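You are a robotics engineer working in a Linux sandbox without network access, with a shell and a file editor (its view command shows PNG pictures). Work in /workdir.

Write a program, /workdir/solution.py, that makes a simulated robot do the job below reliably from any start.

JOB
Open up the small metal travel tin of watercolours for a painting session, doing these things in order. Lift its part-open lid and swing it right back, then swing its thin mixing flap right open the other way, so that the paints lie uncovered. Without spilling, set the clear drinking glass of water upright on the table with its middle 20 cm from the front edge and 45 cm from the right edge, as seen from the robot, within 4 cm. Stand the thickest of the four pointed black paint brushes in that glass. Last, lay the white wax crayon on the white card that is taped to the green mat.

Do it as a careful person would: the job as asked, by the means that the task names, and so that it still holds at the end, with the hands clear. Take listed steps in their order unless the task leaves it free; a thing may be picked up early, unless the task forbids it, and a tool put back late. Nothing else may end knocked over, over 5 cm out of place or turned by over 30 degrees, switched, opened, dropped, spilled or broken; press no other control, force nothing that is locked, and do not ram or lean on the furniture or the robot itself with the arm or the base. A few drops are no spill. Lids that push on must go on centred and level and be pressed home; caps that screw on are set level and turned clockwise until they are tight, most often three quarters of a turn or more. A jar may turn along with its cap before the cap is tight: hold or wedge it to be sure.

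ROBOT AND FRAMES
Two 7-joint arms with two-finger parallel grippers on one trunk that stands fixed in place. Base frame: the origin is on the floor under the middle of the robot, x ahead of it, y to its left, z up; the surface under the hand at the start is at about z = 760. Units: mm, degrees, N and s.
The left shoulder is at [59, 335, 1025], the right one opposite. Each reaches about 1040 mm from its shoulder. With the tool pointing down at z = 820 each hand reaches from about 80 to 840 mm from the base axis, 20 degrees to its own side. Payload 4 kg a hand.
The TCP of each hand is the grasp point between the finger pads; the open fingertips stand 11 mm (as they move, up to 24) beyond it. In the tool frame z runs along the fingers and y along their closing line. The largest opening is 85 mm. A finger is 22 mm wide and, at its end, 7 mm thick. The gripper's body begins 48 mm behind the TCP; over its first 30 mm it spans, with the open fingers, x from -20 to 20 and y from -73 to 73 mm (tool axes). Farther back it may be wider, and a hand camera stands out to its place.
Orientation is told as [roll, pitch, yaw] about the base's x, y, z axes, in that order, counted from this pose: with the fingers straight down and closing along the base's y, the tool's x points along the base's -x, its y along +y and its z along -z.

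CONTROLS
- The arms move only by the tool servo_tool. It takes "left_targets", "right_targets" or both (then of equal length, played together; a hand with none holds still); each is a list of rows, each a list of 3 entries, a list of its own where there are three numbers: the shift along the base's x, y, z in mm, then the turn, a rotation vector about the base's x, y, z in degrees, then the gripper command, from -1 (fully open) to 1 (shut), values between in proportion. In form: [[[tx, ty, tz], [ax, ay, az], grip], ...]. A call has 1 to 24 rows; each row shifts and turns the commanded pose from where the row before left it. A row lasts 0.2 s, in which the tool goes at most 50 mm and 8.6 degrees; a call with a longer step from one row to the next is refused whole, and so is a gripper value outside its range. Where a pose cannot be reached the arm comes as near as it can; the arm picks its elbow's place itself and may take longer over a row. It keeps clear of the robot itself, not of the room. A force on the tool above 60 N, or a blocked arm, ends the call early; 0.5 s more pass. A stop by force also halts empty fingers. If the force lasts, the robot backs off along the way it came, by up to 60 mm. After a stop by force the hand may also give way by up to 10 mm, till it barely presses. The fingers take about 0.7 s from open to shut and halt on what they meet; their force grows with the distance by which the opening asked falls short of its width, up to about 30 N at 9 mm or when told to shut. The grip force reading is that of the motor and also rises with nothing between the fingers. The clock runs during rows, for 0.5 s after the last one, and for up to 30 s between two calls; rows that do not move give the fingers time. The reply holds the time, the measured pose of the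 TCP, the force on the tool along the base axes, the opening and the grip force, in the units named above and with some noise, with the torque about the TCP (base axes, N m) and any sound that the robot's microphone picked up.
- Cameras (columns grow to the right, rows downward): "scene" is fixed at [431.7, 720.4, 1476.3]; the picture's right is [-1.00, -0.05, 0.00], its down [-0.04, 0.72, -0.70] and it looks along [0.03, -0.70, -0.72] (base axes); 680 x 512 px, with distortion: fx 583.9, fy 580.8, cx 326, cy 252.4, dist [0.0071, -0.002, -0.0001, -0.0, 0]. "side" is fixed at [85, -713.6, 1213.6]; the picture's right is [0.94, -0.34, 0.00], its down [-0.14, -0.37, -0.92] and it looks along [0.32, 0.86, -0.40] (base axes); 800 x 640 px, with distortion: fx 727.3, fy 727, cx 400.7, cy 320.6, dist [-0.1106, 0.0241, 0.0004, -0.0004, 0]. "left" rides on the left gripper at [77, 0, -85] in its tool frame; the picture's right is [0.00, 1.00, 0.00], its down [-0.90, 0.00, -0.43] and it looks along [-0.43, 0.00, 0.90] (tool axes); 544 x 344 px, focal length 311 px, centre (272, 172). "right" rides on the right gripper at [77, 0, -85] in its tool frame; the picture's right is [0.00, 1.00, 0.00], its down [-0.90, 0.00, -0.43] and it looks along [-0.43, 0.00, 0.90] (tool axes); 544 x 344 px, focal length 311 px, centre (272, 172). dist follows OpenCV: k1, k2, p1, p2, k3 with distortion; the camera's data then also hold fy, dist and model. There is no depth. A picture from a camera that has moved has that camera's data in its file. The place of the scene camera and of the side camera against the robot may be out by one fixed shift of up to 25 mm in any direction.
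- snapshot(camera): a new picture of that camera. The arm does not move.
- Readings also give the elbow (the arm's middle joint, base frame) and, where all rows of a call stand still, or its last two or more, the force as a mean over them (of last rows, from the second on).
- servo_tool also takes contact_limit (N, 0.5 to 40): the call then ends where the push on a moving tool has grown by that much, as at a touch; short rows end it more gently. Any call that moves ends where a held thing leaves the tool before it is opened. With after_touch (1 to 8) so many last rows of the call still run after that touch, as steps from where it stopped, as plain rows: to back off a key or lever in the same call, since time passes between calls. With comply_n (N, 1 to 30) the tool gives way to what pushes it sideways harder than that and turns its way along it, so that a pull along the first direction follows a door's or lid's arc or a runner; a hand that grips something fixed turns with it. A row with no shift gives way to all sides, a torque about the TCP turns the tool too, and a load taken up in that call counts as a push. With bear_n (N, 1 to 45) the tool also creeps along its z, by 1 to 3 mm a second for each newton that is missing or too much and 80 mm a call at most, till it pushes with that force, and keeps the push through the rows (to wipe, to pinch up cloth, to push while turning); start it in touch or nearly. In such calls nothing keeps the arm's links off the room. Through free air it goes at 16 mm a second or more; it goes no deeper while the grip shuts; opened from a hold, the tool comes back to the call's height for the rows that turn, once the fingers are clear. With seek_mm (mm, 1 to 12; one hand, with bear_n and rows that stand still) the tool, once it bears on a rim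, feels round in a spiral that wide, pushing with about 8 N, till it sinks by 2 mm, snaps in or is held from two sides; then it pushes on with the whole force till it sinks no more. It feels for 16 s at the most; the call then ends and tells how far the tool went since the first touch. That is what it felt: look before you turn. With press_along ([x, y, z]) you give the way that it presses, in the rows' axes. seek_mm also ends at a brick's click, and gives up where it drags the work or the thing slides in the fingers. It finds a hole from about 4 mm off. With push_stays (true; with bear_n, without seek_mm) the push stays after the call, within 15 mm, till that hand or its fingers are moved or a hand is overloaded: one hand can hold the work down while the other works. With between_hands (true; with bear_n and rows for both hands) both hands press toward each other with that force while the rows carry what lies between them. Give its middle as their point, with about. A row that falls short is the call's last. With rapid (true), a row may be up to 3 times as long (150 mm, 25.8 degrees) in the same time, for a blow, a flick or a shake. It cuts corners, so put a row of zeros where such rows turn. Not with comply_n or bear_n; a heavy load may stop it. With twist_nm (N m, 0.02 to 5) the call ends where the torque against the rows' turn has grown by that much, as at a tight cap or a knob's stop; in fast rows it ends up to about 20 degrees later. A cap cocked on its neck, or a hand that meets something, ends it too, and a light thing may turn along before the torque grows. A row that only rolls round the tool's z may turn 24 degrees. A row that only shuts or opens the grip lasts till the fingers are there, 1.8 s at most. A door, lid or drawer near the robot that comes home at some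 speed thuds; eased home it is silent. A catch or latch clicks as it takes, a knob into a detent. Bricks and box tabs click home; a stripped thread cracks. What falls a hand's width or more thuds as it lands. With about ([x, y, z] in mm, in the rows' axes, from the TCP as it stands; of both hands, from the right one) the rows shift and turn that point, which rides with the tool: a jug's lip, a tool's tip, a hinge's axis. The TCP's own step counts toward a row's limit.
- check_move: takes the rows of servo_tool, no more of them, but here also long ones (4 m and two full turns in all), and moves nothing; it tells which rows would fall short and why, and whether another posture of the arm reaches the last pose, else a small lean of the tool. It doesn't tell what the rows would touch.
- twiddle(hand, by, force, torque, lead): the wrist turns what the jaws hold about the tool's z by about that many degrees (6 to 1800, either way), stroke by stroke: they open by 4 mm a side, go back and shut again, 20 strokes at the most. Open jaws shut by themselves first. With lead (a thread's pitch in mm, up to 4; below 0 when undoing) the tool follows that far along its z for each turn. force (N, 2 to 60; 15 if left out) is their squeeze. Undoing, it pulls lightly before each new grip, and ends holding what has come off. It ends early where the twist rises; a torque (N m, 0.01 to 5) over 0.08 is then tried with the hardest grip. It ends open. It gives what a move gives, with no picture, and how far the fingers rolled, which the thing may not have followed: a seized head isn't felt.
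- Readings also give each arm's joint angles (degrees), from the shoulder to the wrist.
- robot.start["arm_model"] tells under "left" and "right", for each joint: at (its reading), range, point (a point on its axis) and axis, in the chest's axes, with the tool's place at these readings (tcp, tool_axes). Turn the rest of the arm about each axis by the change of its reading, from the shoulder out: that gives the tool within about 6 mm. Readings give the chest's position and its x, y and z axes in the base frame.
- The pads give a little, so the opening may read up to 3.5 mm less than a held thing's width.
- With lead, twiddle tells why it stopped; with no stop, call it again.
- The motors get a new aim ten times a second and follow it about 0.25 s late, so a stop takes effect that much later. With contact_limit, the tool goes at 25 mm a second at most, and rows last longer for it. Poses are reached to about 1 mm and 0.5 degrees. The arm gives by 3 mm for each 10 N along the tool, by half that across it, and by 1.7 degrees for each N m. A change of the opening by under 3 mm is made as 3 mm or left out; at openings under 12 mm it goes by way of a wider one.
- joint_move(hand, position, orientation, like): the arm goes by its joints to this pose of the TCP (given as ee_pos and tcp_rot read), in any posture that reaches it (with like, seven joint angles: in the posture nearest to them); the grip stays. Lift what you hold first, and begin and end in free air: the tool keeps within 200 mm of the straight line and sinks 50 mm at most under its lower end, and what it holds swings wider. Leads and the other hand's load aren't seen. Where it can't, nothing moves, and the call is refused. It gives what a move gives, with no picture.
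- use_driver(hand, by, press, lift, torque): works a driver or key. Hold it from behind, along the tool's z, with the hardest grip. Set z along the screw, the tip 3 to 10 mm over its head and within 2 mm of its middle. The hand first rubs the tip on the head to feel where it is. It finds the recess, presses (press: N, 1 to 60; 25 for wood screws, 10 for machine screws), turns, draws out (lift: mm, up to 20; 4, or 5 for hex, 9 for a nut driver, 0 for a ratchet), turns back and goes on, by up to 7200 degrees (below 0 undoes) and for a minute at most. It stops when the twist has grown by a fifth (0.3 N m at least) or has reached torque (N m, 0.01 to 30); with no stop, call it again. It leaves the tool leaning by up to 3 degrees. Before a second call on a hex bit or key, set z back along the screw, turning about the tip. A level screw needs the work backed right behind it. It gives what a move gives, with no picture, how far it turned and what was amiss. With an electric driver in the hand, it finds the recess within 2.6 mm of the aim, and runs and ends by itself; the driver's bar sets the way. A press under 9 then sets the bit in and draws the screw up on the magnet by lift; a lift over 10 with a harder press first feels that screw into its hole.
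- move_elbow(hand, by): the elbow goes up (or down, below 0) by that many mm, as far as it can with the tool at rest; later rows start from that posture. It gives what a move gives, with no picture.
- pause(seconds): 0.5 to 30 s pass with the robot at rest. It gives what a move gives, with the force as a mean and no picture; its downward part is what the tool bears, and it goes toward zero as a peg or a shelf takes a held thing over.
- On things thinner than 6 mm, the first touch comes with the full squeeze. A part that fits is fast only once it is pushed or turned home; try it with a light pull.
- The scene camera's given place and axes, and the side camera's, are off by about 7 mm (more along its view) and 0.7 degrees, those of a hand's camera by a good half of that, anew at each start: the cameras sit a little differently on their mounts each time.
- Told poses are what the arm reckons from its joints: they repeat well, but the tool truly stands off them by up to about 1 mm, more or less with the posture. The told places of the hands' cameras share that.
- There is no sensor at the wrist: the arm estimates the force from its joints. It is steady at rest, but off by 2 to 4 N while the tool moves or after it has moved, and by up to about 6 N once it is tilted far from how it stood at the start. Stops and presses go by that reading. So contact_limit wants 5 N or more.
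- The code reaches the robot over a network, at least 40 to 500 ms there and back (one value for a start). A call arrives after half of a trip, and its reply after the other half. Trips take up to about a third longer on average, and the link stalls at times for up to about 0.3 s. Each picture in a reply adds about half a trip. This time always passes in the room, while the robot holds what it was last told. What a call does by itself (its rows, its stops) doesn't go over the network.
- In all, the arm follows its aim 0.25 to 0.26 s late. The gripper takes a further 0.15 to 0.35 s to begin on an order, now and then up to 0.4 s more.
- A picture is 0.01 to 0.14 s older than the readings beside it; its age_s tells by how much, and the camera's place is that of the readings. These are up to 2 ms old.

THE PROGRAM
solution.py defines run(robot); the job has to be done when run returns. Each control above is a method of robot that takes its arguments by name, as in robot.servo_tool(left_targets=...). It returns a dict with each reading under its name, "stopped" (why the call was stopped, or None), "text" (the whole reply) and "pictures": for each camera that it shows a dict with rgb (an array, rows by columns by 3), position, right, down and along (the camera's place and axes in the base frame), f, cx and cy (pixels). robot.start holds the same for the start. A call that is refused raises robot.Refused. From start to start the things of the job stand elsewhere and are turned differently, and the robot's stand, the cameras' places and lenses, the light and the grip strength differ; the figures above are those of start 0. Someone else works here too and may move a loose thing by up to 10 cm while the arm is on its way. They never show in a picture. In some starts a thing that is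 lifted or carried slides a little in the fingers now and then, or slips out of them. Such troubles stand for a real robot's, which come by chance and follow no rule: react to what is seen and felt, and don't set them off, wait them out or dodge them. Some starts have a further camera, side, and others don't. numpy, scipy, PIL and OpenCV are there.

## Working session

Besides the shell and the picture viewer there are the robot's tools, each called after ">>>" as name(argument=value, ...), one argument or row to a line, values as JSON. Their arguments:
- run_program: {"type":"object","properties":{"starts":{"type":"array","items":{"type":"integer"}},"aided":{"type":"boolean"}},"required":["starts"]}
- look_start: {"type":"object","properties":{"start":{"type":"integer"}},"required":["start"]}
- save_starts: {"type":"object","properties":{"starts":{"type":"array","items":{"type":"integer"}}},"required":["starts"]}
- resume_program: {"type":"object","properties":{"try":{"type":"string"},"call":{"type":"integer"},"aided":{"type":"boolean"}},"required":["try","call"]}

Start 0 reads:
time: 0.0
left_ee_pos: [506.9, 195.5, 1054.3]
left_tcp_rot: [0.0, -0.1, 0.0]
left_wrist_force: [0.0, 0.0, 0.0]
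left_moment: [0.0, 0.0, 0.0]
left_opening: 85.3
left_grasp_force: 0.1
left_joint angles: [-9.3, 27.4, -42.5, 76.6, 18.3, 82.8, 147.8]
left_elbow: [246.0, 368.0, 1400.0]
right_ee_pos: [525.7, -135.6, 1005.8]
right_tcp_rot: [-0.1, -0.1, 0.1]
right_wrist_force: [0.0, 0.0, 0.0]
right_moment: [0.0, 0.0, 0.0]
right_opening: 85.3
right_grasp_force: 0.1
right_joint angles: [2.3, 32.8, -35.6, 75.3, 19.0, 77.6, 142.5]
right_elbow: [285.1, -328.0, 1379.8]
chest position: [0.0, 0.0, 1024.7]
chest axes: [[1.0, -0.0002, 0.0], [0.0002, 1.0, 0.0], [0.0, 0.0, 1.0]]
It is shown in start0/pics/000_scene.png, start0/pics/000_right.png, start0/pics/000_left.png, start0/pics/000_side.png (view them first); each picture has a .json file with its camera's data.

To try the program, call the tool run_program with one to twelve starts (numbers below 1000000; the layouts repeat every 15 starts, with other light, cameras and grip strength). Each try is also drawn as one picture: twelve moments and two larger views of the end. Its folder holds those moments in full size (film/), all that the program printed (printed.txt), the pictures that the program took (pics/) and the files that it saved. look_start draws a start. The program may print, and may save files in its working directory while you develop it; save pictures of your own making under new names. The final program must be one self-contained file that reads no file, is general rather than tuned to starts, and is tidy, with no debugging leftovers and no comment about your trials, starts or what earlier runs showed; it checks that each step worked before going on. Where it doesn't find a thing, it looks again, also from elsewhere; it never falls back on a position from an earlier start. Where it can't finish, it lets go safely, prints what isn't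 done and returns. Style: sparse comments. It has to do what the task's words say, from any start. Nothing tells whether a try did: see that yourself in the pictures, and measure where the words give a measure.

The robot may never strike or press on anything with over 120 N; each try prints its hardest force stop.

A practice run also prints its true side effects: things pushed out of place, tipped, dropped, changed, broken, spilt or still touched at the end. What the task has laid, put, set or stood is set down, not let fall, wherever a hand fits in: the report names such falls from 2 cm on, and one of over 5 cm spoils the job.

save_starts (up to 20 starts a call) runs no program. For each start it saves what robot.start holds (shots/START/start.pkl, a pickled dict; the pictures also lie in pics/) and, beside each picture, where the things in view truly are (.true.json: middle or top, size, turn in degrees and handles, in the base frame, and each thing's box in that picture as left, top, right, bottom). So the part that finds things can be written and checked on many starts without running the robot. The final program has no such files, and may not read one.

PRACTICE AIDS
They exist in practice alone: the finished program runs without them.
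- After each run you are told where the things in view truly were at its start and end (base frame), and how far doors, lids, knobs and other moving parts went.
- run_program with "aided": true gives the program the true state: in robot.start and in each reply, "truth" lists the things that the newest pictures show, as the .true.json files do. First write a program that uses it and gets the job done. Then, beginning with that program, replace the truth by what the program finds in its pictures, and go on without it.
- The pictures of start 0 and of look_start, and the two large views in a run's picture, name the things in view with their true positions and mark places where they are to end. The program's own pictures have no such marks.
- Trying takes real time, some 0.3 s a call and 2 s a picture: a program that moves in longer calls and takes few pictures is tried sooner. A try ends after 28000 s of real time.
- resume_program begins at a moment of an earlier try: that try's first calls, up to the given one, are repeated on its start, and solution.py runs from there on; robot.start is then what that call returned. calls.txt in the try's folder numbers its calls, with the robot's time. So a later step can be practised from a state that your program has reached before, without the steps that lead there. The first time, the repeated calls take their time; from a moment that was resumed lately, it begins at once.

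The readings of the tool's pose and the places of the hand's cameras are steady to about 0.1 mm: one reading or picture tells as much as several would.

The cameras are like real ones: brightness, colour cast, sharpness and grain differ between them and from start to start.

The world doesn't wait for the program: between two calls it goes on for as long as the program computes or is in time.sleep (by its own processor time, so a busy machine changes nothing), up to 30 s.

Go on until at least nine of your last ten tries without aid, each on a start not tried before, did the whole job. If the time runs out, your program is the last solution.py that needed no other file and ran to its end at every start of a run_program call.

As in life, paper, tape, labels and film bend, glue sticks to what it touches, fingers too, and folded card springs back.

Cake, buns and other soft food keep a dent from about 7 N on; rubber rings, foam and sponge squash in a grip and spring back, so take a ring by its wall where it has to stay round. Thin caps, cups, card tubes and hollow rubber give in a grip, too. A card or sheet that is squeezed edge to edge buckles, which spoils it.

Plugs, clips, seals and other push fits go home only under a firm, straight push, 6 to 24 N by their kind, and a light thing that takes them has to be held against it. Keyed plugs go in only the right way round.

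```bash
cd /workdir; ls -laR . | head -60; nproc; free -g; python3 -c "import numpy, scipy, cv2, PIL; print(numpy.__version__, scipy.__version__, cv2.__version__, PIL.__version__)"; python3 --version; pip list 2>/dev/null
```

```text
.:
total 16
drwxr-xr-x  4 agent agent 4096 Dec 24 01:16 .
drwxr-xr-x 22 root  root  4096 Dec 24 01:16 ..
drwxr-xr-x  2 agent agent 4096 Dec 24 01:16 pics
drwxr-xr-x  3 agent agent 4096 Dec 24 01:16 start0

./pics:
total 8
drwxr-xr-x 2 agent agent 4096 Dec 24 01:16 .
drwxr-xr-x 4 agent agent 4096 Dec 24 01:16 ..

./start0:
total 12
drwxr-xr-x 3 agent agent 4096 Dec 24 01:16 .
drwxr-xr-x 4 agent agent 4096 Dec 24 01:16 ..
drwxr-xr-x 2 agent agent 4096 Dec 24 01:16 pics

./start0/pics:
total 1612
drwxr-xr-x 2 agent agent   4096 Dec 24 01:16 .
drwxr-xr-x 3 agent agent   4096 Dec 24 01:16 ..
-rw-r--r-- 1 agent agent    193 Jan  1  1970 000_left.json
-rw-r--r-- 1 agent agent 252117 Jan  1  1970 000_left.png
-rw-r--r-- 1 agent agent    196 Jan  1  1970 000_right.json
-rw-r--r-- 1 agent agent 259042 Jan  1  1970 000_right.png
-rw-r--r-- 1 agent agent    271 Jan  1  1970 000_scene.json
-rw-r--r-- 1 agent agent 548925 Jan  1  1970 000_scene.png
-rw-r--r-- 1 agent agent    274 Jan  1  1970 000_side.json
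-rw-r--r-- 1 agent agent 556982 Jan  1  1970 000_side.png
2
               total        used        free      shared  buff/cache   available
Mem:               3           0           3           0           0           3
Swap:              0           0           0
2.3.5 1.16.1 4.12.0 12.3.0
Python 3.13.15
```

View /workdir/start0/pics/000_scene.png

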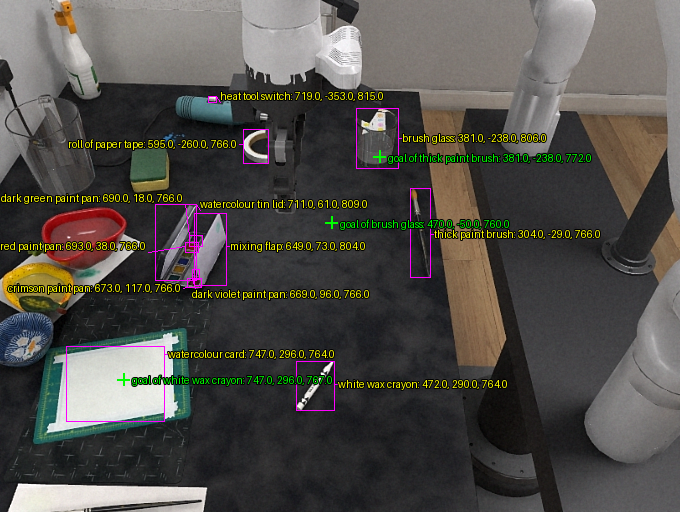

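View /workdir/start0/pics/000_right.png

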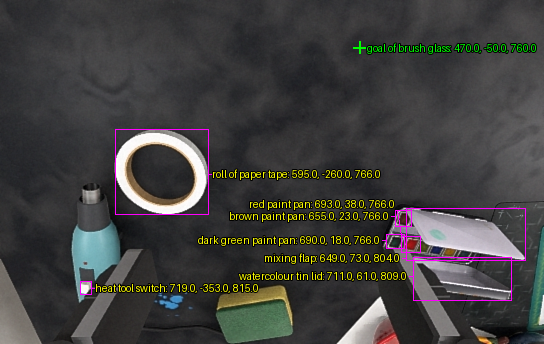

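View /workdir/start0/pics/000_left.png

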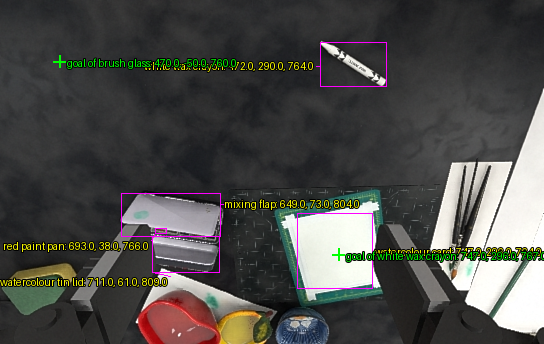

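View /workdir/start0/pics/000_side.png

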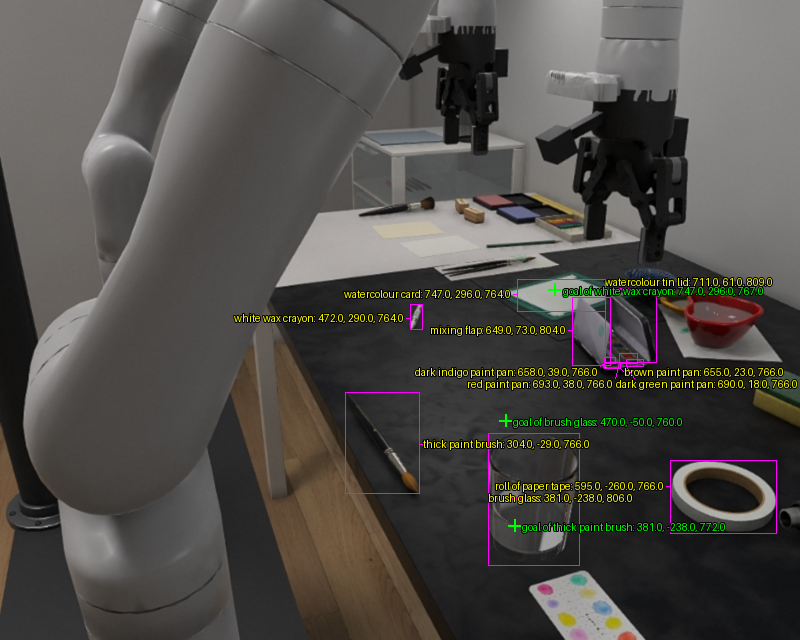

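>>> save_starts(
  starts=[0,1,2,3,4,5,6,7,8,9,10,11,12,13,14,15,16,17,18,19],
)

```text
shots/0: start.pkl, pics/000_scene.true.json, pics/000_right.true.json, pics/000_left.true.json, pics/000_side.true.json
shots/1: start.pkl, pics/000_scene.true.json, pics/000_right.true.json, pics/000_left.true.json, pics/000_side.true.json
shots/2: start.pkl, pics/000_scene.true.json, pics/000_right.true.json, pics/000_left.true.json, pics/000_side.true.json
shots/3: start.pkl, pics/000_scene.true.json, pics/000_right.true.json, pics/000_left.true.json, pics/000_side.true.json
shots/4: start.pkl, pics/000_scene.true.json, pics/000_right.true.json, pics/000_left.true.json, pics/000_side.true.json
shots/5: start.pkl, pics/000_scene.true.json, pics/000_right.true.json, pics/000_left.true.json, pics/000_side.true.json
shots/6: start.pkl, pics/000_scene.true.json, pics/000_right.true.json, pics/000_left.true.json, pics/000_side.true.json
shots/7: start.pkl, pics/000_scene.true.json, pics/000_right.true.json, pics/000_left.true.json, pics/000_side.true.json
shots/8: start.pkl, pics/000_scene.true.json, pics/000_right.true.json, pics/000_left.true.json, pics/000_side.true.json
shots/9: start.pkl, pics/000_scene.true.json, pics/000_right.true.json, pics/000_left.true.json, pics/000_side.true.json
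shots/10: start.pkl, pics/000_scene.true.json, pics/000_right.true.json, pics/000_left.true.json, pics/000_side.true.json
shots/11: start.pkl, pics/000_scene.true.json, pics/000_right.true.json, pics/000_left.true.json, pics/000_side.true.json
shots/12: start.pkl, pics/000_scene.true.json, pics/000_right.true.json, pics/000_left.true.json, pics/000_side.true.json
shots/13: start.pkl, pics/000_scene.true.json, pics/000_right.true.json, pics/000_left.true.json, pics/000_side.true.json
shots/14: start.pkl, pics/000_scene.true.json, pics/000_right.true.json, pics/000_left.true.json, pics/000_side.true.json
shots/15: start.pkl, pics/000_scene.true.json, pics/000_right.true.json, pics/000_left.true.json, pics/000_side.true.json
shots/16: start.pkl, pics/000_scene.true.json, pics/000_right.true.json, pics/000_left.true.json, pics/000_side.true.json
shots/17: start.pkl, pics/000_scene.true.json, pics/000_right.true.json, pics/000_left.true.json, pics/000_side.true.json
shots/18: start.pkl, pics/000_scene.true.json, pics/000_right.true.json, pics/000_left.true.json, pics/000_side.true.json
shots/19: start.pkl, pics/000_scene.true.json, pics/000_right.true.json, pics/000_left.true.json, pics/000_side.true.json
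```

```bash
cd /workdir; cat start0/pics/*.json; ls -R shots | head -40
```

```text
{"position": [430.4, 196.9, 1139.4], "right": [0.0001, 1.0, -0.0022], "down": [0.9019, 0.0009, 0.4319], "along": [0.4319, -0.002, -0.9019], "f": 310.9, "cx": 272.0, "cy": 172.0, "age_s": 0.031}{"position": [448.4, -135.3, 1089.5], "right": [-0.0012, 1.0, -0.0032], "down": [0.9016, 0.0024, 0.4323], "along": [0.4324, -0.0023, -0.9016], "f": 310.9, "cx": 272.0, "cy": 172.0, "age_s": 0.034}{"position": [431.7, 720.4, 1476.3], "right": [-0.9988, -0.0491, 0.0], "down": [-0.0351, 0.7151, -0.6981], "along": [0.0342, -0.6973, -0.716], "f": 583.9, "cx": 326.0, "cy": 252.4, "fy": 580.8, "dist": [0.0071, -0.002, -0.0001, -0.0, 0], "model": "radial", "age_s": 0.05}{"position": [85.0, -713.6, 1213.6], "right": [0.9389, -0.3442, 0.0], "down": [-0.1372, -0.3742, -0.9171], "along": [0.3157, 0.8611, -0.3986], "f": 727.3, "cx": 400.7, "cy": 320.6, "fy": 727.0, "dist": [-0.1106, 0.0241, 0.0004, -0.0004, 0], "model": "radial", "age_s": 0.05}shots:
0
1
10
11
12
13
14
15
16
17
18
19
2
3
4
5
6
7
8
9

shots/0:
pics
start.pkl

shots/0/pics:
000_left.json
000_left.png
000_left.true.json
000_right.json
000_right.png
000_right.true.json
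000_scene.json
000_scene.png
000_scene.true.json
000_side.json
000_side.png
000_side.true.json
```

```bash
cd /workdir; cat shots/0/pics/000_scene.true.json; echo; python3 -c "
import pickle,pprint
d=pickle.load(open('shots/0/start.pkl','rb'))
for k,v in d.items():
    if k=='pictures':
        for c,p in v.items(): print(c,{a:(b if a!='rgb' else (b.shape,b.dtype)) for a,b in p.items()})
    else: print(k,repr(v))
"
```

```text
{"time_s": 0.0, "things": [{"name": "watercolour tin lid", "centre": [711.0, 61.0, 809.0], "handles": [[693.0, 64.0, 840.0]], "moves": "turns", "axis": [0.19, 0.98, 0.0], "pivot": [715.0, 60.0, 773.0], "now": 70.0, "shut_open": [0.0, 180.0], "box": [155, 204, 196, 280]}, {"name": "mixing flap", "centre": [649.0, 73.0, 804.0], "handles": [[652.0, 72.0, 834.0]], "moves": "turns", "axis": [-0.19, -0.98, 0.0], "pivot": [648.0, 73.0, 773.0], "now": 85.0, "shut_open": [0.0, 180.0], "box": [194, 213, 226, 285]}, {"name": "brush glass", "centre": [381.0, -238.0, 806.0], "size": [80.0, 78.0, 92.0], "yaw": 127.0, "tilt": 0, "foot_top_z": [760.0, 852.0], "box": [356, 108, 398, 168]}, {"name": "front of the craft table", "top": [405.0, 250.0, 760.0], "size": [1460.0, 240.0], "yaw": -90.0}, {"name": "thick paint brush", "centre": [304.0, -29.0, 766.0], "size": [225.0, 11.0, 11.0], "yaw": -87.0, "tilt": 0, "foot_top_z": [759.0, 772.0], "box": [410, 188, 430, 277]}, {"name": "brush glass", "top": [381.0, -238.0, 772.0], "size": [49.0, 49.0], "yaw": 127.0}, {"name": "white wax crayon", "centre": [472.0, 290.0, 764.0], "size": [88.0, 8.0, 8.0], "yaw": -120.0, "tilt": 0, "foot_top_z": [760.0, 768.0], "box": [296, 361, 334, 410]}, {"name": "watercolour card", "centre": [747.0, 296.0, 764.0], "size": [108.0, 140.0, 0.0], "yaw": -76.0, "tilt": 0, "foot_top_z": [763.0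, 764.0], "box": [66, 346, 164, 421]}, {"name": "roll of paper tape", "centre": [595.0, -260.0, 766.0], "size": [100.0, 100.0, 13.0], "yaw": -90.0, "tilt": 0, "foot_top_z": [760.0, 773.0], "box": [243, 129, 268, 163]}, {"name": "brown paint pan", "centre": [655.0, 23.0, 766.0], "size": [15.0, 19.0, 9.0], "yaw": -101.0, "tilt": 0, "foot_top_z": [762.0, 771.0]}, {"name": "dark indigo paint pan", "centre": [658.0, 39.0, 766.0], "size": [15.0, 19.0, 9.0], "yaw": -101.0, "tilt": 0, "foot_top_z": [762.0, 771.0]}, {"name": "dark green paint pan", "centre": [690.0, 18.0, 766.0], "size": [15.0, 19.0, 9.0], "yaw": -101.0, "tilt": 0, "foot_top_z": [762.0, 771.0], "box": [189, 235, 202, 246]}, {"name": "red paint pan", "centre": [693.0, 38.0, 766.0], "size": [15.0, 19.0, 9.0], "yaw": -101.0, "tilt": 0, "foot_top_z": [762.0, 771.0], "box": [185, 242, 198, 252]}, {"name": "crimson paint pan", "centre": [673.0, 117.0, 766.0], "size": [15.0, 19.0, 9.0], "yaw": -101.0, "tilt": 0, "foot_top_z": [762.0, 771.0], "box": [187, 278, 201, 287]}, {"name": "dark violet paint pan", "centre": [669.0, 96.0, 766.0], "size": [15.0, 19.0, 9.0], "yaw": -101.0, "tilt": 0, "foot_top_z": [762.0, 771.0], "box": [192, 269, 199, 279]}, {"name": "heat tool switch", "centre": [719.0, -353.0, 815.0], "handles": [[719.0, -353.0, 816.0]], "moves": "slides", "axis": [-0.98, 0.17, 0.0], "now": 0.0, "shut_open": [0.0, 12.0], "box": [208, 96, 216, 102]}]}
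stopped None
text 'time: 0.0\nleft_ee_pos: [506.9, 195.5, 1054.3]\nleft_tcp_rot: [0.0, -0.1, 0.0]\nleft_wrist_force: [0.0, 0.0, 0.0]\nleft_moment: [0.0, 0.0, 0.0]\nleft_opening: 85.3\nleft_grasp_force: 0.1\nleft_joint angles: [-9.3, 27.4, -42.5, 76.6, 18.3, 82.8, 147.8]\nleft_elbow: [246.0, 368.0, 1400.0]\nright_ee_pos: [525.7, -135.6, 1005.8]\nright_tcp_rot: [-0.1, -0.1, 0.1]\nright_wrist_force: [0.0, 0.0, 0.0]\nright_moment: [0.0, 0.0, 0.0]\nright_opening: 85.3\nright_grasp_force: 0.1\nright_joint angles: [2.3, 32.8, -35.6, 75.3, 19.0, 77.6, 142.5]\nright_elbow: [285.1, -328.0, 1379.8]\nchest position: [0.0, 0.0, 1024.7]\nchest axes: [[1.0, -0.0002, 0.0], [0.0002, 1.0, 0.0], [0.0, 0.0, 1.0]]'
time 0.0
left_ee_pos [506.9, 195.5, 1054.3]
left_tcp_rot [0.0, -0.1, 0.0]
left_wrist_force [0.0, 0.0, 0.0]
left_moment [0.0, 0.0, 0.0]
left_opening 85.3
left_grasp_force 0.1
left_joint angles [-9.3, 27.4, -42.5, 76.6, 18.3, 82.8, 147.8]
left_elbow [246.0, 368.0, 1400.0]
right_ee_pos [525.7, -135.6, 1005.8]
right_tcp_rot [-0.1, -0.1, 0.1]
right_wrist_force [0.0, 0.0, 0.0]
right_moment [0.0, 0.0, 0.0]
right_opening 85.3
right_grasp_force 0.1
right_joint angles [2.3, 32.8, -35.6, 75.3, 19.0, 77.6, 142.5]
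right_elbow [285.1, -328.0, 1379.8]
chest position [0.0, 0.0, 1024.7]
chest axes [[1.0, -0.0002, 0.0], [0.0002, 1.0, 0.0], [0.0, 0.0, 1.0]]
scene {'position': array([ 431.7,  720.4, 1476.3]), 'right': array([-0.9988, -0.0491,  0.    ]), 'down': array([-0.0351,  0.7151, -0.6981]), 'along': array([ 0.0342, -0.6973, -0.716 ]), 'f': 583.9, 'cx': 326.0, 'cy': 252.4, 'fy': 580.8, 'dist': array([ 0.0071, -0.002 , -0.0001, -0.    ,  0.    ]), 'model': 'radial', 'age_s': 0.05, 'rgb': ((512, 680, 3), dtype('uint8'))}
right {'position': array([ 448.4, -135.3, 1089.5]), 'right': array([-0.0012,  1.    , -0.0032]), 'down': array([0.9016, 0.0024, 0.4323]), 'along': array([ 0.4324, -0.0023, -0.9016]), 'f': 310.9, 'cx': 272.0, 'cy': 172.0, 'age_s': 0.034, 'rgb': ((344, 544, 3), dtype('uint8'))}
left {'position': array([ 430.4,  196.9, 1139.4]), 'right': array([ 1.0e-04,  1.0e+00, -2.2e-03]), 'down': array([9.019e-01, 9.000e-04, 4.319e-01]), 'along': array([ 0.4319, -0.002 , -0.9019]), 'f': 310.9, 'cx': 272.0, 'cy': 172.0, 'age_s': 0.031, 'rgb': ((344, 544, 3), dtype('uint8'))}
side {'position': array([  85. , -713.6, 1213.6]), 'right': array([ 0.9389, -0.3442,  0.    ]), 'down': array([-0.1372, -0.3742, -0.9171]), 'along': array([ 0.3157,  0.8611, -0.3986]), 'f': 727.3, 'cx': 400.7, 'cy': 320.6, 'fy': 727.0, 'dist': array([-0.1106,  0.0241,  0.0004, -0.0004,  0.    ]), 'model': 'radial', 'age_s': 0.05, 'rgb': ((640, 800, 3), dtype('uint8'))}
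arm_model {'left': {'at': [-9.31, 27.36, -42.55, 76.61, 18.27, 82.82, 147.78], 'range': [[-175.0, 175.0], [-126.0, 126.0], [-175.0, 175.0], [2.0, 145.0], [-175.0, 175.0], [-117.0, 117.0], [-175.0, 175.0]], 'point': [[60.0, 330.0, -128.4], [59.1, 335.3, 0.0], [153.5, 357.2, 186.8], [245.9, 367.6, 375.7], [417.9, 252.1, 351.9], [506.8, 196.0, 338.7], [506.9, 195.8, 171.3]], 'axis': [[0.0, 0.0, -1.0], [-0.1618, 0.9868, 0.0], [0.4536, 0.0744, 0.8881], [0.4734, 0.8242, -0.3108], [0.8396, -0.5289, -0.1237], [0.533, 0.8461, 0.0003], [0.0012, -0.0004, -1.0]], 'slides': [False, False, False, False, False, False, False], 'tcp': [507.0, 195.7, 29.2], 'tool_axes': [[-1.0, -0.0002, -0.0012], [-0.0002, 1.0, -0.0004], [0.0012, -0.0004, -1.0]]}, 'right': {'at': [2.32, 32.84, -35.6, 75.32, 18.99, 77.64, 142.52], 'range': [[-175.0, 175.0], [-126.0, 126.0], [-175.0, 175.0], [2.0, 145.0], [-175.0, 175.0], [-117.0, 117.0], [-175.0, 175.0]], 'point': [[60.0, -330.0, -128.4], [60.2, -335.4, 0.0], [174.5, -337.1, 176.8], [285.2, -327.5, 355.5], [443.3, -198.4, 313.0], [525.3, -135.2, 290.4], [525.5, -135.4, 122.9]], 'axis': [[0.0, 0.0, 1.0], [-0.0405, 0.9992, 0.0], [-0.5419, -0.0219, -0.8402], [-0.5216, 0.7926, 0.3157], [-0.7748, -0.595, 0.2137], [-0.6095, 0.7928, -0.0024], [-0.0017, 0.0017, 1.0]], 'slides': [False, False, False, False, False, False, False], 'tcp': [525.7, -135.6, -19.1], 'tool_axes': [[-1.0, -0.0013, -0.0017], [-0.0013, 1.0, -0.0017], [0.0017, -0.0017, -1.0]]}}
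```

```bash
cd /workdir; mkdir -p v; python3 -c "
from PIL import Image
for j in range(4):
    W=Image.new('RGB',(680*2,512*2))
    for i in range(4):
        W.paste(Image.open(f'shots/{j*4+i}/pics/000_scene.png'),(680*(i%2),512*(i//2)))
    W.save(f'v/sc{j}.png')
"
```

```text
(no output)
```

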